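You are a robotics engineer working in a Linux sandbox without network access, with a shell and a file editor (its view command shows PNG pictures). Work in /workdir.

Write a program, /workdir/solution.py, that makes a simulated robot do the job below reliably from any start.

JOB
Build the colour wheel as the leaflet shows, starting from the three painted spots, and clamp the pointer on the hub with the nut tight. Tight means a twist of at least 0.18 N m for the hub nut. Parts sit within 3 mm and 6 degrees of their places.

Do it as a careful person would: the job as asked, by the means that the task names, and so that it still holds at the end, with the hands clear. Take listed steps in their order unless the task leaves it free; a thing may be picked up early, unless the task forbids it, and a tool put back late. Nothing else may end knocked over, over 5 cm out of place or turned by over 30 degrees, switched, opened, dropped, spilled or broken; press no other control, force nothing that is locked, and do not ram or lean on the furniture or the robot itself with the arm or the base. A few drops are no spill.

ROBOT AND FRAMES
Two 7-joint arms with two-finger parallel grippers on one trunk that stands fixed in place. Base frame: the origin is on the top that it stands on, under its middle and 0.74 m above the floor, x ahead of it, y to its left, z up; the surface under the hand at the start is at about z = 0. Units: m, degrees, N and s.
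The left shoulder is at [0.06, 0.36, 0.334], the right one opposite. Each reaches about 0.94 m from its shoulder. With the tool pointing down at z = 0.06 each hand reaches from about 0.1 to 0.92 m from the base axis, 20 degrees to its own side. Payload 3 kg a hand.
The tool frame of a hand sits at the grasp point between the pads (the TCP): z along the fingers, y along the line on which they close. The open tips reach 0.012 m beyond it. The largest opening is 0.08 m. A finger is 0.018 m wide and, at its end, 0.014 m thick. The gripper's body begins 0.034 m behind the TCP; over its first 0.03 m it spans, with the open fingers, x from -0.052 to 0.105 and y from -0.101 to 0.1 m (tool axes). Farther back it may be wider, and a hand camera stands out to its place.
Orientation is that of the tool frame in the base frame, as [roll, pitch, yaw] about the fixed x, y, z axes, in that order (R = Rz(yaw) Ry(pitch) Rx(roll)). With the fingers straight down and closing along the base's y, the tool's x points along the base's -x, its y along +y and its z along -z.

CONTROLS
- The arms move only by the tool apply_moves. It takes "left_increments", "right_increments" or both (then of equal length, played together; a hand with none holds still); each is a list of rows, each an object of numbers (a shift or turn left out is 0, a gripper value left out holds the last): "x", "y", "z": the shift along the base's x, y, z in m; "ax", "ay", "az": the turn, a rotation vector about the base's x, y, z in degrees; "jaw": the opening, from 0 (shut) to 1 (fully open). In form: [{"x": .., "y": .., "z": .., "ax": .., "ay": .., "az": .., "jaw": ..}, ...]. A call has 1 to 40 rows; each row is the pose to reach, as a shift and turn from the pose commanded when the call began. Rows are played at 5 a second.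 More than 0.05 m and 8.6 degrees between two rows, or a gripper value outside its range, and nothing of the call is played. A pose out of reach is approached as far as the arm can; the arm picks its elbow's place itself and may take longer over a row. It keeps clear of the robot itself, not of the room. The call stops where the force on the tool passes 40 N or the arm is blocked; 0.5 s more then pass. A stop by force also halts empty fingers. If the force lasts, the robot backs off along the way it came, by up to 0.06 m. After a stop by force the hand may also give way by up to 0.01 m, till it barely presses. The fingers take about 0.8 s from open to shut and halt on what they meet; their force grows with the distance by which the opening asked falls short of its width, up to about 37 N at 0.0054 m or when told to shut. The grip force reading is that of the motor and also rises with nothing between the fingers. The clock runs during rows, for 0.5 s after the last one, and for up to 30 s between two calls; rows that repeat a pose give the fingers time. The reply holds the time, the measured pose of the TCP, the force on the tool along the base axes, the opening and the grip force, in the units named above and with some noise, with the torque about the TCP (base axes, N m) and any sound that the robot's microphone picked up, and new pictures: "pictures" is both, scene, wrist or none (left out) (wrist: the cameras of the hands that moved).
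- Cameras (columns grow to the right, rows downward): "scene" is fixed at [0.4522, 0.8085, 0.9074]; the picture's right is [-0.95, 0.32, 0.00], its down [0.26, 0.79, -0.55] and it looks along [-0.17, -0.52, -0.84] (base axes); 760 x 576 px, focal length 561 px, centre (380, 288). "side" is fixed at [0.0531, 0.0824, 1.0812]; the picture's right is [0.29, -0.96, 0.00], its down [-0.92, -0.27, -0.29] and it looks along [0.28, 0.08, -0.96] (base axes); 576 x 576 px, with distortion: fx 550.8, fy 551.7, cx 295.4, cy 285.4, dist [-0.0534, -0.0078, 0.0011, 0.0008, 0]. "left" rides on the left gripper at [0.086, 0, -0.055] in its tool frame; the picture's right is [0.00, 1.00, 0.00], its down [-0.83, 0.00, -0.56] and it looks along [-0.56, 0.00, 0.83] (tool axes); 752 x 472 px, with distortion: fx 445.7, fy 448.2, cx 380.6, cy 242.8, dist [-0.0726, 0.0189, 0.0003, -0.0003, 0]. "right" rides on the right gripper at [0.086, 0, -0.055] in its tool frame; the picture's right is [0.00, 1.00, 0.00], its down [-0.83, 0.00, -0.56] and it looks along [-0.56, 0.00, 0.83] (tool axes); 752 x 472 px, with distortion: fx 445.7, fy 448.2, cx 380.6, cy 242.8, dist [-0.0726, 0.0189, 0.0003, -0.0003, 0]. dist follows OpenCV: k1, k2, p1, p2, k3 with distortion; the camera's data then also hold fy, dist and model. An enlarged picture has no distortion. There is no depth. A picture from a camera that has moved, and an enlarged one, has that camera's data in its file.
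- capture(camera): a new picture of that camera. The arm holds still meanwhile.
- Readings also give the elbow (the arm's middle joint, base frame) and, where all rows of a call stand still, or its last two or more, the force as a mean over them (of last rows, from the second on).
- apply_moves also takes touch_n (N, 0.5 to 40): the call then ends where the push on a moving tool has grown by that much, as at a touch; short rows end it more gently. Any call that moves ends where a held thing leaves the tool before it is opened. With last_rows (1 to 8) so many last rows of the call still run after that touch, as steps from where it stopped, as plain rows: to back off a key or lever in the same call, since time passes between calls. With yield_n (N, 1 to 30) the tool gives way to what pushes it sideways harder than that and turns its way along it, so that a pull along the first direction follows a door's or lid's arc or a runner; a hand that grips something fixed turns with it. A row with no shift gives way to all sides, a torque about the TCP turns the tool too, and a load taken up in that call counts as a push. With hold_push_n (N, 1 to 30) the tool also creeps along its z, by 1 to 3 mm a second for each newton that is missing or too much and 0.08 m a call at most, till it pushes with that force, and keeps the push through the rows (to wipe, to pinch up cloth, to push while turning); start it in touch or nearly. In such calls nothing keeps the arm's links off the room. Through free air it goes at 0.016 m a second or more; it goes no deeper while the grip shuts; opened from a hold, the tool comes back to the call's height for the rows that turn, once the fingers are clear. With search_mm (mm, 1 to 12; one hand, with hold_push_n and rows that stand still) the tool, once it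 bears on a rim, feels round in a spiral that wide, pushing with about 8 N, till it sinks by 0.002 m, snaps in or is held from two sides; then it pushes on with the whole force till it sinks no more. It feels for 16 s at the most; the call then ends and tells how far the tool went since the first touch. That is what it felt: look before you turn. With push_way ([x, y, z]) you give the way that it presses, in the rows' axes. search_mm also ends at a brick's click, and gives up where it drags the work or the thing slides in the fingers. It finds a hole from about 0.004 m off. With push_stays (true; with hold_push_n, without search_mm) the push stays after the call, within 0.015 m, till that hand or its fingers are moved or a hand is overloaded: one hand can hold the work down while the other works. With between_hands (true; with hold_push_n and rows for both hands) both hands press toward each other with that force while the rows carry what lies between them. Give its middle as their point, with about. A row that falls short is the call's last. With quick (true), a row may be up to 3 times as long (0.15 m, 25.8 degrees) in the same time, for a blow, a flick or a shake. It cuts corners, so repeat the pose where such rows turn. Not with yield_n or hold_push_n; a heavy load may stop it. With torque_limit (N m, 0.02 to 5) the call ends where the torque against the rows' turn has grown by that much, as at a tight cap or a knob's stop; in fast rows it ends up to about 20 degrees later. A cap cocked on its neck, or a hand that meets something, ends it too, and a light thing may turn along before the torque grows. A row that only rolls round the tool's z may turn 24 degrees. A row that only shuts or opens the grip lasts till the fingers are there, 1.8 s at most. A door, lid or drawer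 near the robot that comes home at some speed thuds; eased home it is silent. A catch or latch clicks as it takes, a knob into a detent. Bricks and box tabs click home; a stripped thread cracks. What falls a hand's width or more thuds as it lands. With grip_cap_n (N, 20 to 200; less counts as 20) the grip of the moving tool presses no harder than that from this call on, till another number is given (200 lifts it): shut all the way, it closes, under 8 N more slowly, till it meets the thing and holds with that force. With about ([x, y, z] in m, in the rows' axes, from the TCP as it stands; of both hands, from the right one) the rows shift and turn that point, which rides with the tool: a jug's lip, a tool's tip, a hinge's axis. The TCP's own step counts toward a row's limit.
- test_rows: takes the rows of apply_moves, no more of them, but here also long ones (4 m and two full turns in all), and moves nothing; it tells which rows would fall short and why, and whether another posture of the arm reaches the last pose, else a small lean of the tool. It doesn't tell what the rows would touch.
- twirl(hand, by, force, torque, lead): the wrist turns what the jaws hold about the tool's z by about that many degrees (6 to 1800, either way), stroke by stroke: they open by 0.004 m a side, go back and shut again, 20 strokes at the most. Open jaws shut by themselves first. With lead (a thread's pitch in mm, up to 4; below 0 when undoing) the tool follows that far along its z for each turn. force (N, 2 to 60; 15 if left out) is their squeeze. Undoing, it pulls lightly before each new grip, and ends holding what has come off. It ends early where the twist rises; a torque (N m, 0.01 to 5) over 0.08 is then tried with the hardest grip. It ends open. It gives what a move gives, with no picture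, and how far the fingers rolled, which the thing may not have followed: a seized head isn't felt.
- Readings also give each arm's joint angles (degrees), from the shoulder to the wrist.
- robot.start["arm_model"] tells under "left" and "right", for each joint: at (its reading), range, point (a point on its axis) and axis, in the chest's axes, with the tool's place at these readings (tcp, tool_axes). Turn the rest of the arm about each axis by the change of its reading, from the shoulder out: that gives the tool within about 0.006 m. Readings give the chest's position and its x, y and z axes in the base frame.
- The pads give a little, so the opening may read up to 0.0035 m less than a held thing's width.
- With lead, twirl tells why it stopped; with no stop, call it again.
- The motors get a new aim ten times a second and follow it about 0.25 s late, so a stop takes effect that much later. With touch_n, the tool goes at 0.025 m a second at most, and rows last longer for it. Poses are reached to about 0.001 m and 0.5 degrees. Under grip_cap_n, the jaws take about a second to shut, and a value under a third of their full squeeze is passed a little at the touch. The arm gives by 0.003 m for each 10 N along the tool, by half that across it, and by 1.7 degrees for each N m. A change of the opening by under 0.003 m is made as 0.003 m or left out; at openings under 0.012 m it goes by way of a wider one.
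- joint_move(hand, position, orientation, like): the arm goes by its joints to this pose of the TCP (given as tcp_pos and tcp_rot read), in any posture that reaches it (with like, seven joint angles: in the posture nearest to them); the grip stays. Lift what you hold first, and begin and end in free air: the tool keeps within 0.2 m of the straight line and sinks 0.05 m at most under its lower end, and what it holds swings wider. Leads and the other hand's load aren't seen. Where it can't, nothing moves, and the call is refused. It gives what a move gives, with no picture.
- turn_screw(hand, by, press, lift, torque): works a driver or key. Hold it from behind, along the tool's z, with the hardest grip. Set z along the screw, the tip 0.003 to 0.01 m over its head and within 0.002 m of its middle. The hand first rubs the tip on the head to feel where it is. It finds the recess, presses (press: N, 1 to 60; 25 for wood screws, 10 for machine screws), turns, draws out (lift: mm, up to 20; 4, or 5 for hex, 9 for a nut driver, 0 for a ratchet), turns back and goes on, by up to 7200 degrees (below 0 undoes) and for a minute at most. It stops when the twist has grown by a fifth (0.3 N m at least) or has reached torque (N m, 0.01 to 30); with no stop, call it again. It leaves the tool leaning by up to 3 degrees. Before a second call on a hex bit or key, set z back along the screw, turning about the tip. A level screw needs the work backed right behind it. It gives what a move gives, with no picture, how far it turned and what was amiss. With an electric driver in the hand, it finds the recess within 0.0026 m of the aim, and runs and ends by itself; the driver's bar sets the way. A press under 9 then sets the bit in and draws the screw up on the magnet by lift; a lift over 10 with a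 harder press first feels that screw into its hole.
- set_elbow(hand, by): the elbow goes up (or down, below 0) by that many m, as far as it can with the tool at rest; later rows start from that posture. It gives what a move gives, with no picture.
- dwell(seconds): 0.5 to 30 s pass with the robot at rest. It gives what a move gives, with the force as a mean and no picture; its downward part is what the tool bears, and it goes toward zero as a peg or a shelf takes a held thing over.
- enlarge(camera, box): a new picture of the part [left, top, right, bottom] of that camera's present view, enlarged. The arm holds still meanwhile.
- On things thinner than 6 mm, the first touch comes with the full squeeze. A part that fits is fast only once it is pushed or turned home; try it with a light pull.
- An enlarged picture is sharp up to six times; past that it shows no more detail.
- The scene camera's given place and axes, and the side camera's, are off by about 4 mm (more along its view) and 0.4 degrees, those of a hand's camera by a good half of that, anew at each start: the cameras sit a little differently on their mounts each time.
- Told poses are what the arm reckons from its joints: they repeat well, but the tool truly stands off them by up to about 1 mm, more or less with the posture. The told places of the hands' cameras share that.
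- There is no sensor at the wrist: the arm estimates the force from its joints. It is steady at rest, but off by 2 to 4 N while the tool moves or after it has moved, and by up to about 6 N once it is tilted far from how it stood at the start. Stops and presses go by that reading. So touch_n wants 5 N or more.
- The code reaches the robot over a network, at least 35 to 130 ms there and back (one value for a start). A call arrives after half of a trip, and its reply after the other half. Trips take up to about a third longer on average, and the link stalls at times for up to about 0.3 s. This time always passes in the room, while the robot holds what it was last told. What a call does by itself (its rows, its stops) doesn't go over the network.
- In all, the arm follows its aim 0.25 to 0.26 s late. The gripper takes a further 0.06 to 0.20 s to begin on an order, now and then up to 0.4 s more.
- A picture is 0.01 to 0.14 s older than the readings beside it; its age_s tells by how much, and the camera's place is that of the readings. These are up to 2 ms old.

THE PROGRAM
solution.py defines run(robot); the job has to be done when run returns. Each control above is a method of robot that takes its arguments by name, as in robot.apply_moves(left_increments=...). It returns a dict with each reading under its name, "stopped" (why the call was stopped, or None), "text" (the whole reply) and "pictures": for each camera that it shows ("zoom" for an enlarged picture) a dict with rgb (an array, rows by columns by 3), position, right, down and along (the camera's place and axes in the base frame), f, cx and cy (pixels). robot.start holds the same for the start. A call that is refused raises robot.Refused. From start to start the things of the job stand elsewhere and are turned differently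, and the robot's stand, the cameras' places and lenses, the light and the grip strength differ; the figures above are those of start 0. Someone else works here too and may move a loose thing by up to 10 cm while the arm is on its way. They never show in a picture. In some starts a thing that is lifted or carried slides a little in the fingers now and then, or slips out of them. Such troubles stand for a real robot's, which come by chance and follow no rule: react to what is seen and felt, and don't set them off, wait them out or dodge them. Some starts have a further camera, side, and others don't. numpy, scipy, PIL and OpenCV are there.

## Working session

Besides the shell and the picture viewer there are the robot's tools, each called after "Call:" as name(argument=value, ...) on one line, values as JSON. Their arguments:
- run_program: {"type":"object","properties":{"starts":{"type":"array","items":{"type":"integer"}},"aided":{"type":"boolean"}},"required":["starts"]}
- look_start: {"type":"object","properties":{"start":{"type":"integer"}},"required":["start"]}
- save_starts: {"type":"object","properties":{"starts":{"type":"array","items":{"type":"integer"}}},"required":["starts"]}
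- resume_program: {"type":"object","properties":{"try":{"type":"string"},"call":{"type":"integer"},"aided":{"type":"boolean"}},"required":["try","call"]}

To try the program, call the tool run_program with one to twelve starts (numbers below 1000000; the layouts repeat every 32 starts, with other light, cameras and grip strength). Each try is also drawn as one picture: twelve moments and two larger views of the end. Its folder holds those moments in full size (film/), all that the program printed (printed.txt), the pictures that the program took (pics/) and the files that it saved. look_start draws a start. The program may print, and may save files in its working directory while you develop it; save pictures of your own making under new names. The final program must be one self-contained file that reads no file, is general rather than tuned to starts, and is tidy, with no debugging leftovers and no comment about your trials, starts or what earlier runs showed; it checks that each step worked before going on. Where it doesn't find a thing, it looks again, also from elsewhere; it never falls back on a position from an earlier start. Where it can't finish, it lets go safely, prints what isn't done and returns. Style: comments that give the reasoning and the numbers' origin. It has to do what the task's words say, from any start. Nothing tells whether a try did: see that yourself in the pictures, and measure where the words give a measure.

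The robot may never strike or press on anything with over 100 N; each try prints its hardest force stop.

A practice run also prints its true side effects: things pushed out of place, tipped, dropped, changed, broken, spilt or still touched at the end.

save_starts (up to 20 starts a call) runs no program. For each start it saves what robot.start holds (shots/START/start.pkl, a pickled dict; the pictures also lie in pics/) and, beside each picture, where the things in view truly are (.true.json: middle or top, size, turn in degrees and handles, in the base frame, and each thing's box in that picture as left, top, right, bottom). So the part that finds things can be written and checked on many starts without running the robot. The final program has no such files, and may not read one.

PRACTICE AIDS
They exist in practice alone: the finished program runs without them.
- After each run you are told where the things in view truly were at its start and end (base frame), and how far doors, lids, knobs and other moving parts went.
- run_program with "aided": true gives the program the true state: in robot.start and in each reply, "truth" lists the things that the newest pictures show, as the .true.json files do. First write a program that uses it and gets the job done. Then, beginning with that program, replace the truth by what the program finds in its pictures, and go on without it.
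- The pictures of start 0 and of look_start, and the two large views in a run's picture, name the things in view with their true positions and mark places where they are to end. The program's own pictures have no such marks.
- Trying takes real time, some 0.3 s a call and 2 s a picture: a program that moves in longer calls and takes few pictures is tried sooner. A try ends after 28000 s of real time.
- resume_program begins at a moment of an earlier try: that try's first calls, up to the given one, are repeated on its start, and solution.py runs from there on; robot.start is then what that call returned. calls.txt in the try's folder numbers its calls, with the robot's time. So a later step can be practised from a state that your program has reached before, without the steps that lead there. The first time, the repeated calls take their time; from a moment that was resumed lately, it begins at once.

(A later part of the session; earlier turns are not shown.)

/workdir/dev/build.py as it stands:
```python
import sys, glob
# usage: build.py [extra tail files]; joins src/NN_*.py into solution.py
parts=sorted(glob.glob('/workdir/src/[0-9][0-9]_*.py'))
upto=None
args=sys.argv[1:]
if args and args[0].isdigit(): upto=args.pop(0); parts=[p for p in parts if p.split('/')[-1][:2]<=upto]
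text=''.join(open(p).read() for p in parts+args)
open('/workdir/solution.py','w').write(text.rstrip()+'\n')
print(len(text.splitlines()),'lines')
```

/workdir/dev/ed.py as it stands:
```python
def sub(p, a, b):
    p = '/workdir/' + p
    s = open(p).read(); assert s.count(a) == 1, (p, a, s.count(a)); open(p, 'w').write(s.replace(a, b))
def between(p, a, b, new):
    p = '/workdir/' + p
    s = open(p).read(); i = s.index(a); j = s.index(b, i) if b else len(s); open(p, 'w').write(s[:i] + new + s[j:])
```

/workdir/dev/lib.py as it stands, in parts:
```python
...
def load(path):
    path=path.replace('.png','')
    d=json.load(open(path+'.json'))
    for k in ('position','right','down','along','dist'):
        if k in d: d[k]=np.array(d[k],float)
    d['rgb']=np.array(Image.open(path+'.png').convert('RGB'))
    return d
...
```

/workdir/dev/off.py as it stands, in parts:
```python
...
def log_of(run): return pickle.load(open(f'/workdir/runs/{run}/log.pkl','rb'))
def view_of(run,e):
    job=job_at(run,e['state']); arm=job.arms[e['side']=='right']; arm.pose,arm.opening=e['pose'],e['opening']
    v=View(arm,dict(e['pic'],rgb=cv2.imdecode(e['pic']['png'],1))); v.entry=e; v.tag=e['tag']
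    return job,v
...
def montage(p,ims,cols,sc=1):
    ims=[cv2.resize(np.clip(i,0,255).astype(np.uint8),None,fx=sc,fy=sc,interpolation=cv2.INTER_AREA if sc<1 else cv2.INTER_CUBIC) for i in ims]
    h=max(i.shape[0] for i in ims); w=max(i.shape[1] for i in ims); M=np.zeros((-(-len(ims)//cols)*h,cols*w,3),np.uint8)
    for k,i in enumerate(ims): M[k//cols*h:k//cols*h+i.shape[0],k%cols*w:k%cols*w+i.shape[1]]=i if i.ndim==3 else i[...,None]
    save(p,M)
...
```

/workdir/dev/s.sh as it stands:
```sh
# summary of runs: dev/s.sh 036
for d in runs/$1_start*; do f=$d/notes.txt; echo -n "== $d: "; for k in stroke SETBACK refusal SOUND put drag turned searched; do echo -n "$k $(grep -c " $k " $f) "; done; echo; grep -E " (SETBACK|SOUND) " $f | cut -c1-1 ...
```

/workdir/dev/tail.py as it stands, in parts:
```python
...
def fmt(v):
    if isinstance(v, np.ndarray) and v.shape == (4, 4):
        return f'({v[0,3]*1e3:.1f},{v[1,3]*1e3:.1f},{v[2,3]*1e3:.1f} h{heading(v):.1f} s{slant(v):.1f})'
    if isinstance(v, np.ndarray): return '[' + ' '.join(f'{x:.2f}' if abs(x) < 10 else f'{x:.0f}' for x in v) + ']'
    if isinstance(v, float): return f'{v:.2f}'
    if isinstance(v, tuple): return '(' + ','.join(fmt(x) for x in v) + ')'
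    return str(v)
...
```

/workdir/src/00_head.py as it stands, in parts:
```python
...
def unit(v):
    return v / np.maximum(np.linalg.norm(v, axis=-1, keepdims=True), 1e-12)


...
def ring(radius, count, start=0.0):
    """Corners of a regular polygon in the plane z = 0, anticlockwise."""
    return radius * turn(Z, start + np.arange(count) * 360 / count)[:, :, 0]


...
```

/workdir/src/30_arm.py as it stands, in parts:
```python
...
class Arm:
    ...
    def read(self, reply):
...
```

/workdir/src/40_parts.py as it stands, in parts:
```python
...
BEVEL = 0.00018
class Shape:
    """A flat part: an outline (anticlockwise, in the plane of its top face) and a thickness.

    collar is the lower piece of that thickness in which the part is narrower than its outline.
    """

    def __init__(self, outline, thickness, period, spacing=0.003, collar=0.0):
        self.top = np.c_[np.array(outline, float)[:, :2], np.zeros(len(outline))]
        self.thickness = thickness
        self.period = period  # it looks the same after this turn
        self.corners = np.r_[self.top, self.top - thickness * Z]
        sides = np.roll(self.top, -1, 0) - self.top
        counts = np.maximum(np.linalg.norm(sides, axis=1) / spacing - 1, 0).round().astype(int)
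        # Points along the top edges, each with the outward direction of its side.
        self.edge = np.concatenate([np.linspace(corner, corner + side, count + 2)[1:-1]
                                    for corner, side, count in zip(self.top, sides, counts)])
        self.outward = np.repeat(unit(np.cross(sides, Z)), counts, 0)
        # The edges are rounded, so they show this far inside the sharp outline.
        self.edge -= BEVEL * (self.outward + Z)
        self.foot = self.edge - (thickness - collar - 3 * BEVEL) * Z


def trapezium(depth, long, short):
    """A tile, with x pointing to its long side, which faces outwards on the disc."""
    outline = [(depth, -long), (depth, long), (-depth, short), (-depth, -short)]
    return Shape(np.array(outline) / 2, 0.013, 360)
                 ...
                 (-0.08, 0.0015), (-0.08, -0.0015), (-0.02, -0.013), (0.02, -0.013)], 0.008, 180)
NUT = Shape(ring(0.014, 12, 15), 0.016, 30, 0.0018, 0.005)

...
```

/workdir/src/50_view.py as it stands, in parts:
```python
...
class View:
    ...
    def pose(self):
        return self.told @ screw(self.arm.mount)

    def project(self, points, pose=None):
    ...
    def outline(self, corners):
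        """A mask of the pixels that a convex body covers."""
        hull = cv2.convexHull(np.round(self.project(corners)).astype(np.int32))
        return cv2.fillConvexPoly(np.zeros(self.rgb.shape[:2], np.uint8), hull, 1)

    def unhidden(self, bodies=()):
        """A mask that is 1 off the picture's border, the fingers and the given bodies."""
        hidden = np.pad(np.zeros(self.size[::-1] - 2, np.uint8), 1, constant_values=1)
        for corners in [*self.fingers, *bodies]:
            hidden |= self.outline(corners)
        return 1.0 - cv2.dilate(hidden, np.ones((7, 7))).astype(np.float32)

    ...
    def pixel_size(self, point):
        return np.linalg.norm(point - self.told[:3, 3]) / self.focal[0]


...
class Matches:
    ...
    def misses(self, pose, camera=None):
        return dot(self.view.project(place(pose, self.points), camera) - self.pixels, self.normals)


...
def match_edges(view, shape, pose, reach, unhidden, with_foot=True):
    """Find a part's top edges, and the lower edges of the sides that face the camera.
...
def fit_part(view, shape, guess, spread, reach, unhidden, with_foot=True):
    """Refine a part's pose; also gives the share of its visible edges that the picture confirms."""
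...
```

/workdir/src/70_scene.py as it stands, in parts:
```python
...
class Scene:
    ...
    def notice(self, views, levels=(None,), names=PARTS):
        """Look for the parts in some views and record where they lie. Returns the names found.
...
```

```bash
cd /workdir && grep -E "nut|SETBACK|down|shut" runs/036_start6/notes.txt | grep -v stroke | cut -c1-190 | head -24; cat dev/t7.py | head -30
```

```text
40 77s c42 part name=nut pose=(461.3,90.9,26.8 h8.6 s10.3) cost=0.71 q=1.20 tone=(44.35,0.64)
46 118s c43 down off=[0.22 0.06 -0.06 -0.10 0.10 -0.08] q=[-23 25 -3.60 141 6.40 14 58]
47 118s c43 shut d=-0.70 force=[1.40 -1.80 1.20]
63 143s c44 plan name=nut arm=left cost=0.00 firm=True
66 147s c45 SETBACK why=the nut is not where it was
71 156s c48 part name=nut pose=(473.8,157.7,26.0 h15.8 s6.1) cost=0.37 q=1.20 tone=(43.22,0.65)
71 156s c49 plan name=nut arm=right cost=0.00 firm=True
77 171s c50 part name=nut pose=(469.3,163.8,25.6 h14.2 s16.6) cost=-1.77 q=1.06 tone=(42.69,0.69)
77 171s c50 pick name=nut pose=(469.3,163.8,25.6 h14.2 s16.6)
79 174s c50 down off=[0.44 0.81 -0.42 -0.15 -0.18 0.22] q=[75 48 -22 100 -0.90 34 108]
80 175s c50 shut d=-27.05 force=[0.90 -0.30 -0.10]
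81 176s c50 SETBACK why=the fingers did not close on the nut
88 197s c54 part name=nut pose=(492.5,163.2,22.4 h3.3 s2.1) cost=0.68 q=1.20 tone=(44.34,0.65)
88 197s c54 plan name=nut arm=right cost=0.00 firm=True
94 210s c55 part name=nut pose=(492.2,162.4,20.4 h1.9 s1.2) cost=-1.74 q=1.17 tone=(42.89,0.67)
94 210s c55 pick name=nut pose=(492.2,162.4,20.4 h1.9 s0.0)
96 213s c55 down off=[0.46 -0.06 -0.29 0.10 0.10 -0.03] q=[48 48 2.10 94 -2.40 38 50]
97 214s c55 shut d=-1.75 force=[-1.70 -1.30 0.20]
100 217s c56 held name=nut q=1.00 pose=(355.6,299.4,93.8 h30.0 s0.6) first=0 d=[-0.13 -0.69 -0.40 -0.05 -0.71 0.08]
102 219s c56 held name=nut q=1.00 pose=(355.3,299.3,78.4 h30.1 s0.6) first=0 d=[0.24 0.04 -0.04 0.04 -0.38 0.08]
110 233s c56 nut pose=(355.9,298.8,62.0 h6.8 s1.0) q=1.00 goal=(355.0,299.3,54.3 h-0.1 s0.1)
259 486s c57 check name=nut q=1.00 pose=(354.9,298.5,54.2 h23.8 s1.3) lift=0.35 d=[0.53 -0.80 0.04 1.03 0.75 -4.99] close=True
261 491s c57 check name=nut q=0.94 pose=(354.6,299.3,54.4 h33.4 s0.0) lift=0.10 d=[0.14 -0.17 0.09 -0.00 -0.00 4.63] close=False
exec(open('/workdir/dev/off.py').read())
run=sys.argv[1]; tags=sys.argv[2].split(',')
L=log_of(run); ims=[]
for e in L:
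    if e['tag'] in tags:
        im=cv2.imdecode(e['pic']['png'],1).copy(); cv2.putText(im,e['tag'],(5,25),0,0.9,(255,0,255),2); ims.append(im)
        for t in e['truth'] or []:
            if len(sys.argv)>4 and t['name'].startswith(sys.argv[4]): print(e['tag'],t['name'],np.array(t['centre'])*1e3,t['yaw'],t['tilt'])
montage('dev/o.png',ims,2 if len(ims)<5 else 3,float(sys.argv[3]))
```

```bash
cd /workdir && python3 dev/t7.py 036_start6 66,71,77,88 0.8
```

```text
(no output)
```

View /workdir/dev/o.png

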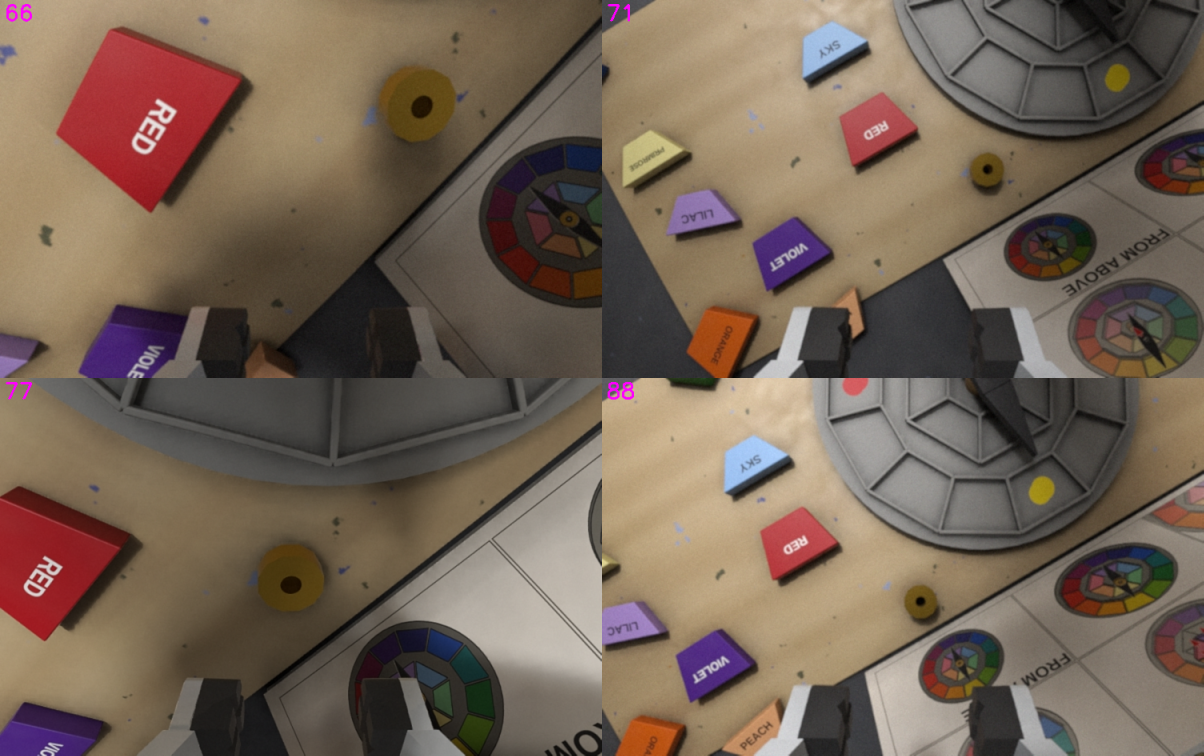

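```bash
cd /workdir && python3 - <<'E'
import glob,json
for s in range(32):
    got={}
    for f in glob.glob(f'shots/{s}/**/*.true.json',recursive=True):
        d=json.load(open(f)); d=d if isinstance(d,list) else d.get('things',d)
        for t in d:
            if 'nut' in t['name'] or 'pointer' in t['name']: got[t['name']]=(t.get('centre'),t.get('tilt'),t.get('yaw'))
    print(s,got)
E
for f in runs/0[23]*/notes.txt; do echo -n "$f: "; grep -m1 "part name=nut" $f | sed 's/.*pose=//; s/cost.*//'; echo; done | grep "(" | awk '{print $1,$2,$3,$4}' | sort -t_ -k2 | uniq -f1 | tail -40
```

```text
0 {}
1 {}
2 {}
3 {}
4 {}
5 {}
6 {}
7 {}
8 {}
9 {}
10 {}
11 {}
12 {}
13 {}
14 {}
15 {}
16 {}
17 {}
18 {}
19 {}
20 {}
21 {}
22 {}
23 {}
24 {}
25 {}
26 {}
27 {}
28 {}
29 {}
30 {}
31 {}
runs/027_start0/notes.txt: (506.4,-44.3,22.5 h8.1 s6.6)
runs/031_start1/notes.txt: (482.2,-120.0,20.9 h9.9 s1.3)
runs/034_start1/notes.txt: (482.4,-120.0,20.9 h9.3 s1.4)
runs/033_start1/notes.txt: (482.8,-120.1,20.6 h10.3 s1.2)
runs/031_start10/notes.txt: (438.7,-93.9,20.1 h20.2 s0.4)
runs/030_start10/notes.txt: (438.8,-94.2,20.4 h20.3 s0.9)
runs/023_start10/notes.txt: (439.7,-93.0,22.8 h21.6 s1.6)
runs/027_start10/notes.txt: (440.7,-93.4,17.8 h19.4 s8.1)
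runs/027_start13/notes.txt: (488.3,-17.0,25.8 h18.7 s10.4)
runs/036_start20/notes.txt: (466.4,34.0,26.5 h9.3 s8.4)
runs/033_start20/notes.txt: (467.2,34.3,24.3 h0.4 s3.3)
runs/034_start20/notes.txt: (467.8,34.4,23.7 h7.6 s3.2)
runs/025_start23/notes.txt: (445.5,-103.0,24.5 h7.7 s6.6)
runs/026_start23/notes.txt: (445.6,-103.3,24.8 h7.4 s7.0)
runs/026_start25/notes.txt: (368.3,-215.2,22.3 h1.8 s6.9)
runs/025_start25/notes.txt: (368.6,-213.0,26.2 h9.1 s12.5)
runs/025_start3/notes.txt: (444.9,-142.7,24.2 h20.1 s3.5)
runs/026_start3/notes.txt: (445.0,-143.0,23.9 h20.8 s3.7)
runs/034_start6/notes.txt: (461.0,91.5,26.8 h8.6 s10.2)
runs/036_start6/notes.txt: (461.3,90.9,26.8 h8.6 s10.3)
runs/026_start8/notes.txt: (474.3,-113.7,21.6 h22.1 s12.8)
runs/034_start8/notes.txt: (475.0,-111.5,18.8 h-3.3 s0.4)
runs/025_start8/notes.txt: (475.0,-113.6,21.0 h22.4 s11.8)
runs/036_start8/notes.txt: (475.1,-111.8,18.3 h-4.1 s1.1)
runs/033_start8/notes.txt: (475.6,-112.1,18.2 h-3.7 s1.2)
```

```bash
cd /workdir && for f in runs/0[23]*/notes.txt; do grep -m1 " pick name=nut" $f | sed "s|^|$f |; s/notes.txt//" | cut -c1-110; done | tail -22; cat > dev/t9.py <<'E'
exec(open('dev/off.py').read())
ims=[]
for run in sys.argv[1:]:
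    for e in log_of(run):
        for what,k in e.get('notes',[]):
            if what=='pick' and k['name']=='nut':
                job,v=view_of(run,e); c=v.project(k['pose'][:3,3]).astype(int)
                im=np.pad(v.rgb,((80,80),(80,80),(0,0)))[c[1]:c[1]+160,c[0]:c[0]+160].astype(np.uint8).copy()
                cv2.putText(im,run[4:]+' '+e['tag'],(2,12),0,0.4,(255,0,255),1); ims.append(im)
montage('dev/o.png',ims,5,1.5)
E
python3 dev/t9.py 034_start6 036_start6 036_start20 036_start8 034_start1 027_start13 027_start0 031_start10
```

```text
runs/027_start0/ 417 698s c78 pick name=nut pose=(505.2,-43.4,19.1 h9.9 s0.0)
runs/027_start10/ 426 689s c77 pick name=nut pose=(438.7,-93.9,20.5 h-9.7 s0.0)
runs/027_start13/ 455 799s c93 pick name=nut pose=(492.1,-14.8,18.1 h17.6 s4.9)
runs/030_start10/ 436 694s c3 pick name=nut pose=(438.8,-94.2,20.4 h-9.7 s0.0)
runs/031_start1/ 65 152s c40 pick name=nut pose=(484.6,-119.3,21.7 h8.2 s0.0)
runs/031_start10/ 60 130s c40 pick name=nut pose=(439.3,-93.4,20.5 h20.2 s0.0)
runs/033_start1/ 64 148s c48 pick name=nut pose=(484.5,-119.5,21.6 h9.2 s0.0)
runs/033_start20/ 78 169s c49 pick name=nut pose=(467.7,37.1,21.3 h4.8 s0.0)
runs/033_start8/ 63 149s c49 pick name=nut pose=(477.6,-113.3,17.0 h-6.3 s0.0)
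runs/034_start1/ 64 152s c45 pick name=nut pose=(484.9,-120.0,21.2 h8.7 s0.0)
runs/034_start20/ 109 265s c84 pick name=nut pose=(467.4,37.2,21.6 h4.6 s0.0)
runs/034_start6/ 66 151s c46 pick name=nut pose=(461.3,95.4,20.8 h9.0 s0.0)
runs/034_start8/ 63 148s c46 pick name=nut pose=(477.4,-113.5,17.3 h-6.3 s0.0)
runs/036_start20/ 65 140s c44 pick name=nut pose=(467.6,37.5,21.3 h4.8 s0.0)
runs/036_start6/ 77 171s c50 pick name=nut pose=(469.3,163.8,25.6 h14.2 s16.6)
runs/036_start8/ 63 148s c46 pick name=nut pose=(477.5,-113.3,16.9 h-5.8 s0.0)
```

View /workdir/dev/o.png

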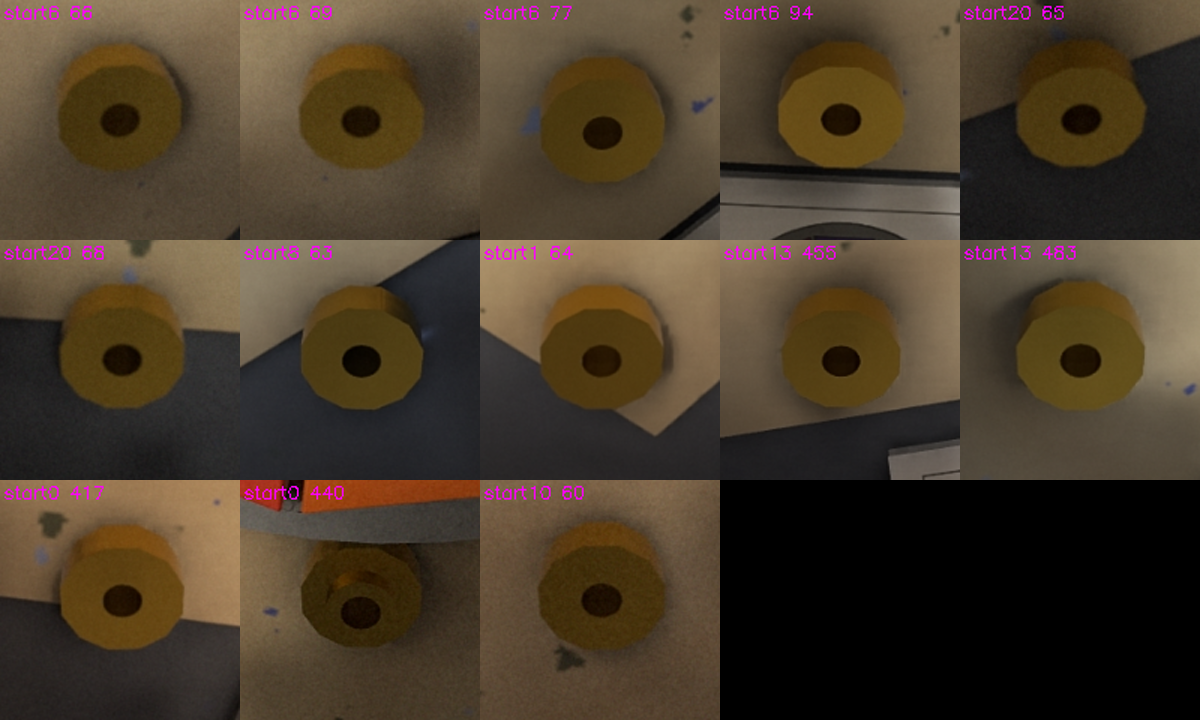

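```bash
cd /workdir && cat > dev/e1.py <<'E'
exec(open('dev/ed.py').read())
sub('src/40_parts.py', '''    collar is the lower piece of that thickness in which the part is narrower than its outline.
    """

    def __init__(self, outline, thickness, period, spacing=0.003, collar=0.0):''', '''    collar is the lower piece of that thickness in which the part is narrower than its outline,
    and bore the radius of a hole in its middle.
    """

    def __init__(self, outline, thickness, period, spacing=0.003, collar=0.0, bore=0.0):''')
sub('src/40_parts.py', '''        self.foot = self.edge - (thickness - collar - 3 * BEVEL) * Z
''', '''        self.foot = self.edge - (thickness - collar - 3 * BEVEL) * Z
        if bore:  # only its rim shows
            rim = ring(bore, 12)
            self.edge, self.foot = np.r_[self.edge, rim], np.r_[self.foot, rim]
            self.outward = np.r_[self.outward, -unit(rim)]
''')
sub('src/40_parts.py', '0.016, 30, 0.0018, 0.005)', '0.016, 30, 0.0018, 0.005, 0.0043)')
E
python3 dev/e1.py; cat > dev/t9.py <<'E'
exec(open('dev/off.py').read())
ims=[]
for run in sys.argv[1:]:
    for e in log_of(run):
        for what,k in e.get('notes',[]):
            if what=='nut' or k.get('name')=='nut' and what in('pick','held','check'):
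                job,v=view_of(run,e); old=k['pose']
                if what=='pick':
                    job.loose.pop('nut',None); job.notice([v],[None],['nut']); pose,q=job.loose.get('nut'),0
                    if pose is None: print(run,e['tag'],'LOST'); continue
                else: pose,q=fit_part(v,NUT,old,(0.0005,0.0005,0.002,0.5,0.5,5),0.003,v.unhidden())
                m=match_edges(v,NUT,pose,0.001,v.unhidden()); b=np.linalg.norm(m.points[:,:2],axis=1)<0.006
                print(run,e['tag'],what,fmt(old),fmt(pose),'q %.2f'%q,'bore n',b.sum(),'miss mm %.2f'%(np.mean(m.misses(pose)[b])*v.pixel_size(pose[:3,3])*1e3))
E
python3 dev/t9.py 036_start6 036_start20 036_start8 027_start13 027_start0 2>&1 | cut -c1-170
```

```text
036_start6 77 pick (469.3,163.8,25.6 h14.2 s16.6) (474.5,159.7,20.2 h13.0 s1.7) q 0.00 bore n 17 miss mm -0.04
036_start6 94 pick (492.2,162.4,20.4 h1.9 s0.0) (492.4,162.4,20.0 h1.9 s1.4) q 0.00 bore n 17 miss mm -0.07
036_start6 100 held (355.6,299.4,93.8 h30.0 s0.6) (356.3,299.7,93.2 h36.9 s1.1) q 1.00 bore n 17 miss mm -0.03
036_start6 102 held (355.3,299.3,78.4 h30.1 s0.6) (355.9,299.6,77.8 h37.2 s0.8) q 0.99 bore n 17 miss mm -0.04
036_start6 110 nut (355.9,298.8,62.0 h6.8 s1.0) (355.8,298.9,61.8 h8.1 s1.3) q 1.00 bore n 17 miss mm -0.23
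036_start6 259 check (354.9,298.5,54.2 h23.8 s1.3) (355.0,298.4,54.2 h23.0 s1.4) q 1.00 bore n 17 miss mm -0.16
036_start6 261 check (354.6,299.3,54.4 h33.4 s0.0) (354.6,299.3,59.2 h27.6 s0.0) q 1.00 bore n 12 miss mm 0.09
036_start20 65 pick (467.6,37.5,21.3 h4.8 s0.0) (468.2,37.4,20.6 h5.7 s1.0) q 0.00 bore n 17 miss mm -0.14
036_start20 68 pick (467.4,36.9,21.6 h4.8 s0.0) (467.6,36.9,21.2 h4.4 s0.8) q 0.00 bore n 17 miss mm -0.13
036_start20 77 held (303.4,296.9,92.5 h-119.8 s0.5) (303.3,296.7,92.3 h-119.9 s0.5) q 0.95 bore n 17 miss mm -0.05
036_start20 79 held (305.0,299.5,78.6 h-120.2 s0.3) (304.8,299.3,78.3 h-120.4 s0.5) q 1.00 bore n 17 miss mm -0.04
036_start20 88 nut (306.4,298.4,61.5 h-6.4 s0.6) (306.4,298.3,61.5 h-7.3 s0.8) q 0.99 bore n 17 miss mm -0.04
036_start20 249 check (306.6,297.8,54.4 h-128.4 s0.8) (306.6,298.0,54.2 h-132.1 s0.6) q 0.96 bore n 17 miss mm -0.12
036_start20 251 check (306.2,298.4,54.7 h-117.0 s0.1) (306.2,298.4,59.8 h-116.6 s0.1) q 1.00 bore n 12 miss mm -0.03
036_start8 63 pick (477.5,-113.3,16.9 h-5.8 s0.0) (477.6,-113.3,16.8 h-5.8 s0.8) q 0.00 bore n 17 miss mm -0.07
036_start8 72 held (270.7,207.1,93.8 h-149.7 s0.4) (270.1,207.1,93.3 h-150.8 s0.6) q 0.98 bore n 17 miss mm -0.04
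036_start8 74 held (271.0,207.6,78.6 h-149.8 s0.2) (270.5,207.6,78.1 h-150.9 s0.1) q 1.00 bore n 17 miss mm -0.04
036_start8 82 nut (272.4,206.6,61.8 h179.2 s0.6) (272.4,206.6,61.8 h179.1 s0.7) q 1.00 bore n 17 miss mm -0.06
036_start8 262 check (272.4,207.2,54.3 h-145.3 s0.7) (272.4,207.3,54.3 h-145.3 s0.7) q 0.96 bore n 18 miss mm -0.21
036_start8 264 check (271.4,208.3,54.5 h-154.3 s0.1) (271.5,208.3,59.0 h-148.9 s0.1) q 1.00 bore n 12 miss mm 0.06
027_start13 455 pick (492.1,-14.8,18.1 h17.6 s4.9) (490.3,-14.4,20.7 h18.2 s1.3) q 0.00 bore n 17 miss mm -0.04
027_start13 461 held (352.3,198.8,98.8 h30.1 s6.1) (353.3,199.4,98.1 h34.8 s5.6) q 0.89 bore n 17 miss mm -0.05
027_start13 483 pick (404.7,2.3,18.5 h18.9 s4.4) (403.8,1.3,20.5 h19.1 s0.9) q 0.00 bore n 17 miss mm -0.03
027_start13 489 held (359.6,207.3,93.7 h29.4 s13.1) (360.0,207.1,93.9 h34.5 s13.6) q 0.51 bore n 4 miss mm -0.45
027_start13 491 held (356.2,199.3,78.8 h29.7 s0.7) (356.8,199.1,78.9 h30.0 s0.8) q 0.47 bore n 4 miss mm -0.37
027_start13 495 held (356.6,198.9,76.7 h29.8 s0.9) (356.9,199.0,76.8 h32.7 s0.8) q 0.41 bore n 3 miss mm -0.22
027_start13 499 held (356.7,200.6,75.5 h29.8 s1.3) (357.1,200.8,75.7 h29.8 s1.3) q 0.36 bore n 3 miss mm -0.29
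027_start0 417 pick (505.2,-43.4,19.1 h9.9 s0.0) (504.4,-43.5,20.2 h10.3 s1.1) q 0.00 bore n 17 miss mm -0.08
027_start0 440 LOST
027_start0 446 held (364.1,196.8,91.4 h59.4 s4.1) (364.4,196.6,91.9 h61.2 s5.4) q 0.49 bore n 7 miss mm -0.22
027_start0 448 held (355.1,200.9,79.0 h59.7 s0.3) (354.7,200.6,80.3 h57.7 s0.5) q 0.42 bore n 17 miss mm 0.53
```

```bash
cd /workdir && python3 dev/build.py dev/tail.py
```

```text
1853 lines
```

Call:
run_program(starts=[2,5,27,17,15,4,28], aided=true)

```text
start 2: the program ran to its end; ended at 1248 s after 749 calls; force stops 1, the hardest at 54 N; side effects: none; picture: runs/037_start2/film.png
truly, at the start (base frame, m): colour wheel disc middle [0.355, 0.2, 0.028], turned -90.0 degrees; primrose tint tile middle [0.295, -0.244, 0.01], turned 80.0 degrees; peach tint tile middle [0.335, -0.109, 0.011], turned 135.0 degrees; rose tint tile middle [0.455, 0.628, 0.011], turned 111.0 degrees; lilac tint tile middle [0.246, -0.108, 0.011], turned -138.0 degrees; sky tint tile middle [0.48, 0.0, 0.011], turned -120.0 degrees; mint tint tile middle [0.315, 0.405, 0.011], turned -90.0 degrees; yellow hue tile middle [0.235, 0.405, 0.011], turned -90.0 degrees; yellow orange hue tile middle [0.282, 0.498, 0.011], turned 176.0 degrees; orange hue tile middle [0.371, -0.231, 0.011], turned 53.0 degrees; red orange hue tile middle [0.301, 0.616, 0.011], turned 87.0 degrees; red hue tile middle [0.331, -0.036, 0.011], turned 172.0 degrees; red violet hue tile middle [0.395, 0.405, 0.011], turned -90.0 degrees; violet hue tile middle [0.5, -0.16, 0.011], turned 30.0 degrees; blue violet hue tile middle [0.181, 0.496, 0.009], turned -28.0 degrees; blue hue tile middle [0.184, -0.237, 0.01], turned 20.0 degrees
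truly, at the end (base frame, m): colour wheel disc middle [0.355, 0.201, 0.028], turned -90.0 degrees; primrose tint tile middle [0.399, 0.2, 0.02], turned -90.0 degrees; peach tint tile middle [0.377, 0.162, 0.02], turned -150.0 degrees; rose tint tile middle [0.332, 0.162, 0.02], turned 150.0 degrees; lilac tint tile middle [0.31, 0.201, 0.02], turned 90.0 degrees; sky tint tile middle [0.332, 0.239, 0.02], turned 29.0 degrees; mint tint tile middle [0.377, 0.239, 0.02], turned -30.0 degrees; yellow hue tile middle [0.461, 0.201, 0.02], turned -91.0 degrees; yellow orange hue tile middle [0.447, 0.147, 0.02], turned -120.0 degrees; orange hue tile middle [0.408, 0.108, 0.02], turned -150.0 degrees; red orange hue tile middle [0.354, 0.094, 0.02], turned 180.0 degrees; red hue tile middle [0.301, 0.108, 0.02], turned 149.0 degrees; red violet hue tile middle [0.262, 0.147, 0.02], turned 120.0 degrees; violet hue tile middle [0.247, 0.201, 0.02], turned 90.0 degrees; blue violet hue tile middle [0.261, 0.254, 0.02], turned 60.0 degrees; blue hue tile middle [0.301, 0.294, 0.02], turned 30.0 degrees
real 1411 cpu 178 pictures 139 seated 20 tight True grip 25.8

start 5: the program ran to its end; ended at 1080 s after 665 calls; force stops 0; side effects: none; picture: runs/037_start5/film.png
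truly, at the start (base frame, m): colour wheel disc middle [0.355, 0.3, 0.028], turned -90.0 degrees; primrose tint tile middle [0.5, -0.105, 0.011], turned 156.0 degrees; peach tint tile middle [0.358, 0.003, 0.011], turned 88.0 degrees; rose tint tile middle [0.5, 0.714, 0.011], turned 5.0 degrees; lilac tint tile middle [0.267, 0.003, 0.011], turned 159.0 degrees; sky tint tile middle [0.338, -0.092, 0.011], turned 83.0 degrees; mint tint tile middle [0.312, 0.534, 0.011], turned -62.0 degrees; yellow hue tile middle [0.228, 0.515, 0.011], turned -43.0 degrees; yellow orange hue tile middle [0.407, 0.646, 0.011], turned 158.0 degrees; orange hue tile middle [0.509, -0.015, 0.011], turned 30.0 degrees; red orange hue tile middle [0.315, 0.689, 0.011], turned -90.0 degrees; red hue tile middle [0.395, 0.095, 0.011], turned -90.0 degrees; red violet hue tile middle [0.395, 0.505, 0.011], turned -90.0 degrees; violet hue tile middle [0.405, -0.149, 0.009], turned -175.0 degrees; blue violet hue tile middle [0.21, 0.604, 0.011], turned -167.0 degrees; blue hue tile middle [0.234, -0.145, 0.01], turned -92.0 degrees
truly, at the end (base frame, m): colour wheel disc middle [0.358, 0.302, 0.028], turned -99.0 degrees; primrose tint tile middle [0.402, 0.295, 0.02], turned -99.0 degrees; peach tint tile middle [0.374, 0.26, 0.02], turned -160.0 degrees; rose tint tile middle [0.33, 0.267, 0.02], turned 140.0 degrees; lilac tint tile middle [0.314, 0.309, 0.02], turned 81.0 degrees; sky tint tile middle [0.343, 0.343, 0.02], turned 20.0 degrees; mint tint tile middle [0.387, 0.336, 0.02], turned -39.0 degrees; yellow hue tile middle [0.464, 0.285, 0.02], turned -99.0 degrees; yellow orange hue tile middle [0.441, 0.234, 0.02], turned -129.0 degrees; orange hue tile middle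 [0.396, 0.202, 0.02], turned -159.0 degrees; red orange hue tile middle [0.341, 0.196, 0.02], turned 171.0 degrees; red hue tile middle [0.29, 0.219, 0.02], turned 141.0 degrees; red violet hue tile middle [0.258, 0.264, 0.02], turned 110.0 degrees; violet hue tile middle [0.252, 0.319, 0.02], turned 81.0 degrees; blue violet hue tile middle [0.275, 0.369, 0.02], turned 51.0 degrees; blue hue tile middle [0.321, 0.402, 0.02], turned 21.0 degrees
real 1302 cpu 102 pictures 118 seated 20 tight True grip 23.8

start 27: the program ran to its end; ended at 996 s after 643 calls; force stops 0; side effects: none; picture: runs/037_start27/film.png
truly, at the start (base frame, m): colour wheel disc middle [0.34, 0.183, 0.028], turned -91.0 degrees; primrose tint tile middle [0.301, -0.233, 0.011], turned -97.0 degrees; peach tint tile middle [0.337, -0.049, 0.011], turned 173.0 degrees; rose tint tile middle [0.402, 0.492, 0.011], turned 66.0 degrees; lilac tint tile middle [0.213, -0.133, 0.011], turned 10.0 degrees; sky tint tile middle [0.374, -0.198, 0.011], turned -138.0 degrees; mint tint tile middle [0.305, 0.378, 0.011], turned -43.0 degrees; yellow hue tile middle [0.207, 0.366, 0.011], turned -175.0 degrees; yellow orange hue tile middle [0.304, 0.481, 0.011], turned -91.0 degrees; orange hue tile middle [0.504, -0.129, 0.01], turned 100.0 degrees; red orange hue tile middle [0.341, 0.606, 0.011], turned 77.0 degrees; red hue tile middle [0.419, -0.005, 0.011], turned 171.0 degrees; red violet hue tile middle [0.383, 0.388, 0.011], turned -91.0 degrees; violet hue tile middle [0.471, -0.234, 0.011], turned 58.0 degrees; blue violet hue tile middle [0.214, 0.481, 0.011], turned -101.0 degrees; blue hue tile middle [0.197, -0.209, 0.011], turned -23.0 degrees
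truly, at the end (base frame, m): colour wheel disc middle [0.341, 0.182, 0.028], turned -91.0 degrees; primrose tint tile middle [0.386, 0.181, 0.02], turned -91.0 degrees; peach tint tile middle [0.363, 0.143, 0.02], turned -151.0 degrees; rose tint tile middle [0.318, 0.144, 0.02], turned 149.0 degrees; lilac tint tile middle [0.297, 0.183, 0.02], turned 89.0 degrees; sky tint tile middle [0.319, 0.221, 0.02], turned 29.0 degrees; mint tint tile middle [0.364, 0.22, 0.02], turned -31.0 degrees; yellow hue tile middle [0.448, 0.18, 0.02], turned -91.0 degrees; yellow orange hue tile middle [0.433, 0.127, 0.02], turned -121.0 degrees; orange hue tile middle [0.393, 0.089, 0.02], turned -151.0 degrees; red orange hue tile middle [0.339, 0.075, 0.02], turned 179.0 degrees; red hue tile middle [0.286, 0.091, 0.02], turned 149.0 degrees; red violet hue tile middle [0.248, 0.13, 0.02], turned 119.0 degrees; violet hue tile middle [0.234, 0.184, 0.02], turned 89.0 degrees; blue violet hue tile middle [0.249, 0.237, 0.02], turned 59.0 degrees; blue hue tile middle [0.289, 0.276, 0.02], turned 29.0 degrees
real 1228 cpu 92 pictures 109 seated 20 tight True grip 40.9

start 17: the program ran to its end; ended at 1004 s after 646 calls; force stops 2, the hardest at 40 N; side effects: none; picture: runs/037_start17/film.png
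truly, at the start (base frame, m): colour wheel disc middle [0.355, 0.2, 0.028], turned -90.0 degrees; primrose tint tile middle [0.315, -0.189, 0.011], turned -90.0 degrees; peach tint tile middle [0.31, -0.021, 0.011], turned -175.0 degrees; rose tint tile middle [0.389, 0.514, 0.011], turned 131.0 degrees; lilac tint tile middle [0.236, -0.142, 0.011], turned 170.0 degrees; sky tint tile middle [0.488, -0.226, 0.011], turned 143.0 degrees; mint tint tile middle [0.329, 0.421, 0.011], turned -2.0 degrees; yellow hue tile middle [0.209, 0.39, 0.011], turned -176.0 degrees; yellow orange hue tile middle [0.315, 0.497, 0.011], turned -90.0 degrees; orange hue tile middle [0.315, -0.097, 0.011], turned -90.0 degrees; red orange hue tile middle [0.315, 0.589, 0.011], turned -90.0 degrees; red hue tile middle [0.463, -0.025, 0.011], turned -105.0 degrees; red violet hue tile middle [0.395, 0.405, 0.011], turned -90.0 degrees; violet hue tile middle [0.395, -0.189, 0.011], turned -90.0 degrees; blue violet hue tile middle [0.182, 0.475, 0.01], turned 81.0 degrees; blue hue tile middle [0.208, -0.25, 0.01], turned 136.0 degrees
truly, at the end (base frame, m): colour wheel disc middle [0.355, 0.199, 0.028], turned -109.0 degrees; primrose tint tile middle [0.396, 0.184, 0.02], turned -109.0 degrees; peach tint tile middle [0.363, 0.155, 0.02], turned -169.0 degrees; rose tint tile middle [0.321, 0.17, 0.02], turned 131.0 degrees; lilac tint tile middle [0.313, 0.214, 0.02], turned 71.0 degrees; sky tint tile middle [0.347, 0.243, 0.02], turned 10.0 degrees; mint tint tile middle [0.389, 0.228, 0.02], turned -49.0 degrees; yellow hue tile middle [0.456, 0.164, 0.02], turned -109.0 degrees; yellow orange hue tile middle [0.425, 0.118, 0.02], turned -139.0 degrees; orange hue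 tile middle [0.375, 0.094, 0.02], turned -169.0 degrees; red orange hue tile middle [0.319, 0.098, 0.02], turned 161.0 degrees; red hue tile middle [0.274, 0.13, 0.02], turned 130.0 degrees; red violet hue tile middle [0.249, 0.18, 0.02], turned 100.0 degrees; violet hue tile middle [0.254, 0.235, 0.02], turned 71.0 degrees; blue violet hue tile middle [0.286, 0.281, 0.02], turned 41.0 degrees; blue hue tile middle [0.335, 0.305, 0.02], turned 11.0 degrees
real 1225 cpu 108 pictures 114 seated 20 tight True grip 29.7

start 15: the program ran to its end; ended at 970 s after 623 calls; force stops 0; side effects: none; picture: runs/037_start15/film.png
truly, at the start (base frame, m): colour wheel disc middle [0.355, 0.2, 0.028], turned -90.0 degrees; primrose tint tile middle [0.297, -0.186, 0.011], turned -98.0 degrees; peach tint tile middle [0.383, -0.23, 0.011], turned 116.0 degrees; rose tint tile middle [0.4, 0.518, 0.011], turned -75.0 degrees; lilac tint tile middle [0.185, -0.131, 0.01], turned 4.0 degrees; sky tint tile middle [0.268, -0.023, 0.011], turned 12.0 degrees; mint tint tile middle [0.315, 0.405, 0.011], turned -90.0 degrees; yellow hue tile middle [0.211, 0.389, 0.011], turned 0.0 degrees; yellow orange hue tile middle [0.407, 0.405, 0.011], turned 169.0 degrees; orange hue tile middle [0.315, -0.097, 0.011], turned -90.0 degrees; red orange hue tile middle [0.305, 0.596, 0.011], turned -101.0 degrees; red hue tile middle [0.406, 0.004, 0.011], turned -78.0 degrees; red violet hue tile middle [0.486, 0.615, 0.011], turned -114.0 degrees; violet hue tile middle [0.476, -0.103, 0.011], turned -85.0 degrees; blue violet hue tile middle [0.194, 0.555, 0.011], turned -40.0 degrees; blue hue tile middle [0.2, -0.216, 0.011], turned -105.0 degrees
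truly, at the end (base frame, m): colour wheel disc middle [0.352, 0.203, 0.028], turned -110.0 degrees; primrose tint tile middle [0.394, 0.188, 0.02], turned -110.0 degrees; peach tint tile middle [0.361, 0.159, 0.02], turned -170.0 degrees; rose tint tile middle [0.318, 0.174, 0.02], turned 130.0 degrees; lilac tint tile middle [0.31, 0.218, 0.02], turned 70.0 degrees; sky tint tile middle [0.345, 0.247, 0.02], turned 10.0 degrees; mint tint tile middle [0.387, 0.231, 0.02], turned -50.0 degrees; yellow hue tile middle [0.453, 0.166, 0.02], turned -110.0 degrees; yellow orange hue tile middle [0.422, 0.121, 0.02], turned -140.0 degrees; orange hue tile middle [0.371, 0.098, 0.02], turned -170.0 degrees; red orange hue tile middle [0.316, 0.101, 0.02], turned 160.0 degrees; red hue tile middle [0.271, 0.133, 0.02], turned 130.0 degrees; red violet hue tile middle [0.247, 0.184, 0.02], turned 100.0 degrees; violet hue tile middle [0.252, 0.239, 0.02], turned 70.0 degrees; blue violet hue tile middle [0.283, 0.284, 0.02], turned 40.0 degrees; blue hue tile middle [0.333, 0.307, 0.02], turned 10.0 degrees
real 1212 cpu 97 pictures 108 seated 20 tight True grip 29.1

start 4: the program ran to its end; ended at 3131 s after 1144 calls; force stops 1, the hardest at 40 N; side effects: none; picture: runs/037_start4/film.png
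truly, at the start (base frame, m): colour wheel disc middle [0.305, 0.25, 0.028], turned -90.0 degrees; primrose tint tile middle [0.431, -0.007, 0.011], turned 50.0 degrees; peach tint tile middle [0.306, -0.031, 0.011], turned -156.0 degrees; rose tint tile middle [0.31, 0.573, 0.011], turned -2.0 degrees; lilac tint tile middle [0.128, -0.063, 0.009], turned -126.0 degrees; sky tint tile middle [0.265, 0.045, 0.011], turned -90.0 degrees; mint tint tile middle [0.265, 0.455, 0.011], turned -90.0 degrees; yellow hue tile middle [0.185, 0.455, 0.011], turned -90.0 degrees; yellow orange hue tile middle [0.422, 0.671, 0.011], turned -161.0 degrees; orange hue tile middle [0.465, -0.093, 0.011], turned 86.0 degrees; red orange hue tile middle [0.27, 0.673, 0.011], turned -178.0 degrees; red hue tile middle [0.345, 0.045, 0.011], turned -90.0 degrees; red violet hue tile middle [0.345, 0.455, 0.011], turned -90.0 degrees; violet hue tile middle [0.359, -0.184, 0.011], turned 5.0 degrees; blue violet hue tile middle [0.161, 0.547, 0.011], turned -157.0 degrees; blue hue tile middle [0.231, -0.193, 0.01], turned -14.0 degrees
truly, at the end (base frame, m): colour wheel disc middle [0.303, 0.253, 0.028], turned -90.0 degrees; primrose tint tile middle [0.348, 0.253, 0.02], turned -90.0 degrees; peach tint tile middle [0.325, 0.215, 0.02], turned -151.0 degrees; rose tint tile middle [0.28, 0.215, 0.02], turned 149.0 degrees; lilac tint tile middle [0.142, -0.076, 0.02], turned -120.0 degrees; sky tint tile middle [0.281, 0.292, 0.02], turned 30.0 degrees; mint tint tile middle [0.326, 0.292, 0.02], turned -30.0 degrees; yellow hue tile middle [0.41, 0.252, 0.02], turned -91.0 degrees; yellow orange hue tile middle [0.395, 0.199, 0.02], turned -120.0 degrees; orange hue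 tile middle [0.356, 0.16, 0.02], turned -151.0 degrees; red orange hue tile middle [0.302, 0.146, 0.02], turned 180.0 degrees; red hue tile middle [0.249, 0.161, 0.02], turned 150.0 degrees; red violet hue tile middle [0.21, 0.2, 0.02], turned 120.0 degrees; violet hue tile middle [0.196, 0.254, 0.02], turned 90.0 degrees; blue violet hue tile middle [0.21, 0.307, 0.02], turned 60.0 degrees; blue hue tile middle [0.25, 0.346, 0.02], turned 30.0 degrees
STUCK the lilac is not to be found ['lilac', 'pointer', 'nut']
real 3440 cpu 1324 pictures 303 seated 17 tight False grip 43.6

start 28: the program ran to its end; ended at 1065 s after 676 calls; force stops 0; side effects: none; picture: runs/037_start28/film.png
truly, at the start (base frame, m): colour wheel disc middle [0.336, 0.186, 0.028], turned -88.0 degrees; primrose tint tile middle [0.359, -0.235, 0.011], turned 155.0 degrees; peach tint tile middle [0.513, -0.122, 0.01], turned -19.0 degrees; rose tint tile middle [0.364, 0.485, 0.011], turned -88.0 degrees; lilac tint tile middle [0.226, -0.137, 0.011], turned 4.0 degrees; sky tint tile middle [0.242, -0.055, 0.011], turned -92.0 degrees; mint tint tile middle [0.288, 0.39, 0.011], turned -88.0 degrees; yellow hue tile middle [0.222, 0.38, 0.011], turned 146.0 degrees; yellow orange hue tile middle [0.297, 0.512, 0.011], turned -145.0 degrees; orange hue tile middle [0.307, -0.112, 0.011], turned -88.0 degrees; red orange hue tile middle [0.286, 0.594, 0.011], turned 28.0 degrees; red hue tile middle [0.383, -0.059, 0.011], turned 31.0 degrees; red violet hue tile middle [0.368, 0.393, 0.011], turned -88.0 degrees; violet hue tile middle [0.462, -0.207, 0.011], turned -155.0 degrees; blue violet hue tile middle [0.204, 0.479, 0.011], turned -88.0 degrees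; blue hue tile middle [0.199, -0.247, 0.011], turned 128.0 degrees
truly, at the end (base frame, m): colour wheel disc middle [0.335, 0.188, 0.028], turned -88.0 degrees; primrose tint tile middle [0.38, 0.189, 0.02], turned -88.0 degrees; peach tint tile middle [0.358, 0.15, 0.02], turned -148.0 degrees; rose tint tile middle [0.314, 0.149, 0.02], turned 152.0 degrees; lilac tint tile middle [0.29, 0.187, 0.02], turned 92.0 degrees; sky tint tile middle [0.311, 0.226, 0.02], turned 32.0 degrees; mint tint tile middle [0.356, 0.228, 0.02], turned -28.0 degrees; yellow hue tile middle [0.442, 0.192, 0.02], turned -88.0 degrees; yellow orange hue tile middle [0.429, 0.138, 0.02], turned -118.0 degrees; orange hue tile middle [0.392, 0.097, 0.02], turned -148.0 degrees; red orange hue tile middle [0.338, 0.081, 0.02], turned -178.0 degrees; red hue tile middle [0.284, 0.094, 0.02], turned 152.0 degrees; red violet hue tile middle [0.244, 0.132, 0.02], turned 122.0 degrees; violet hue tile middle [0.228, 0.185, 0.02], turned 92.0 degrees; blue violet hue tile middle [0.241, 0.239, 0.02], turned 62.0 degrees; blue hue tile middle [0.279, 0.279, 0.02], turned 32.0 degrees
real 1264 cpu 96 pictures 110 seated 20 tight True grip 30.9
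```

```bash
cd /workdir; sh dev/s.sh 037 12
```

```text
== runs/037_start15: stroke 22 SETBACK 1 refusal 19 SOUND 0 put 0 drag 0 turned 1 searched 0 
130 249s c61 SETBACK why=the fingers did not close on the violet
== runs/037_start17: stroke 21 SETBACK 0 refusal 30 SOUND 0 put 1 drag 2 turned 1 searched 0 
== runs/037_start2: stroke 22 SETBACK 8 refusal 41 SOUND 0 put 1 drag 3 turned 0 searched 0 
144 276s c64 SETBACK why=the green is not where it was
153 299s c69 SETBACK why=the green is not where it was
209 389s c78 SETBACK why=the arm fell short of its aim
269 484s c86 SETBACK why=a part slipped out of the fingers
305 584s c129 SETBACK why=the blue-violet is not where it was
313 611s c139 SETBACK why=the blue-violet is not where it was
334 661s c152 SETBACK why=a part slipped out of the fingers
365 716s c158 SETBACK why=a part slipped out of the fingers
== runs/037_start27: stroke 22 SETBACK 1 refusal 34 SOUND 0 put 1 drag 0 turned 0 searched 0 
396 656s c88 SETBACK why=the nut does not sit well in the fingers
== runs/037_start28: stroke 22 SETBACK 1 refusal 49 SOUND 0 put 1 drag 1 turned 0 searched 0 
302 539s c81 SETBACK why=the peach does not sit well in the fingers
== runs/037_start4: stroke 0 SETBACK 19 refusal 94 SOUND 0 put 3 drag 2 turned 4 searched 0 
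45 118s c50 SETBACK why=the fingers did not close on the red
105 240s c69 SETBACK why=a part slipped out of the fingers
519 958s c131 SETBACK why=the lilac is not where it was
548 1070s c200 SETBACK why=the lilac is not to be found
583 1206s c273 SETBACK why=the lilac is not to be found
614 1337s c347 SETBACK why=the lilac is not to be found
649 1486s c427 SETBACK why=the lilac is not to be found
680 1614s c501 SETBACK why=the lilac is not to be found
715 1757s c577 SETBACK why=the lilac is not to be found
746 1889s c652 SETBACK why=the lilac is not to be found
781 2032s c732 SETBACK why=the lilac is not to be found
812 2175s c821 SETBACK why=the lilac is not to be found
== runs/037_start5: stroke 21 SETBACK 2 refusal 33 SOUND 0 put 0 drag 0 turned 3 searched 0 
58 140s c51 SETBACK why=the blue is not where it was
327 586s c88 SETBACK why=the arm fell short of its aim
```

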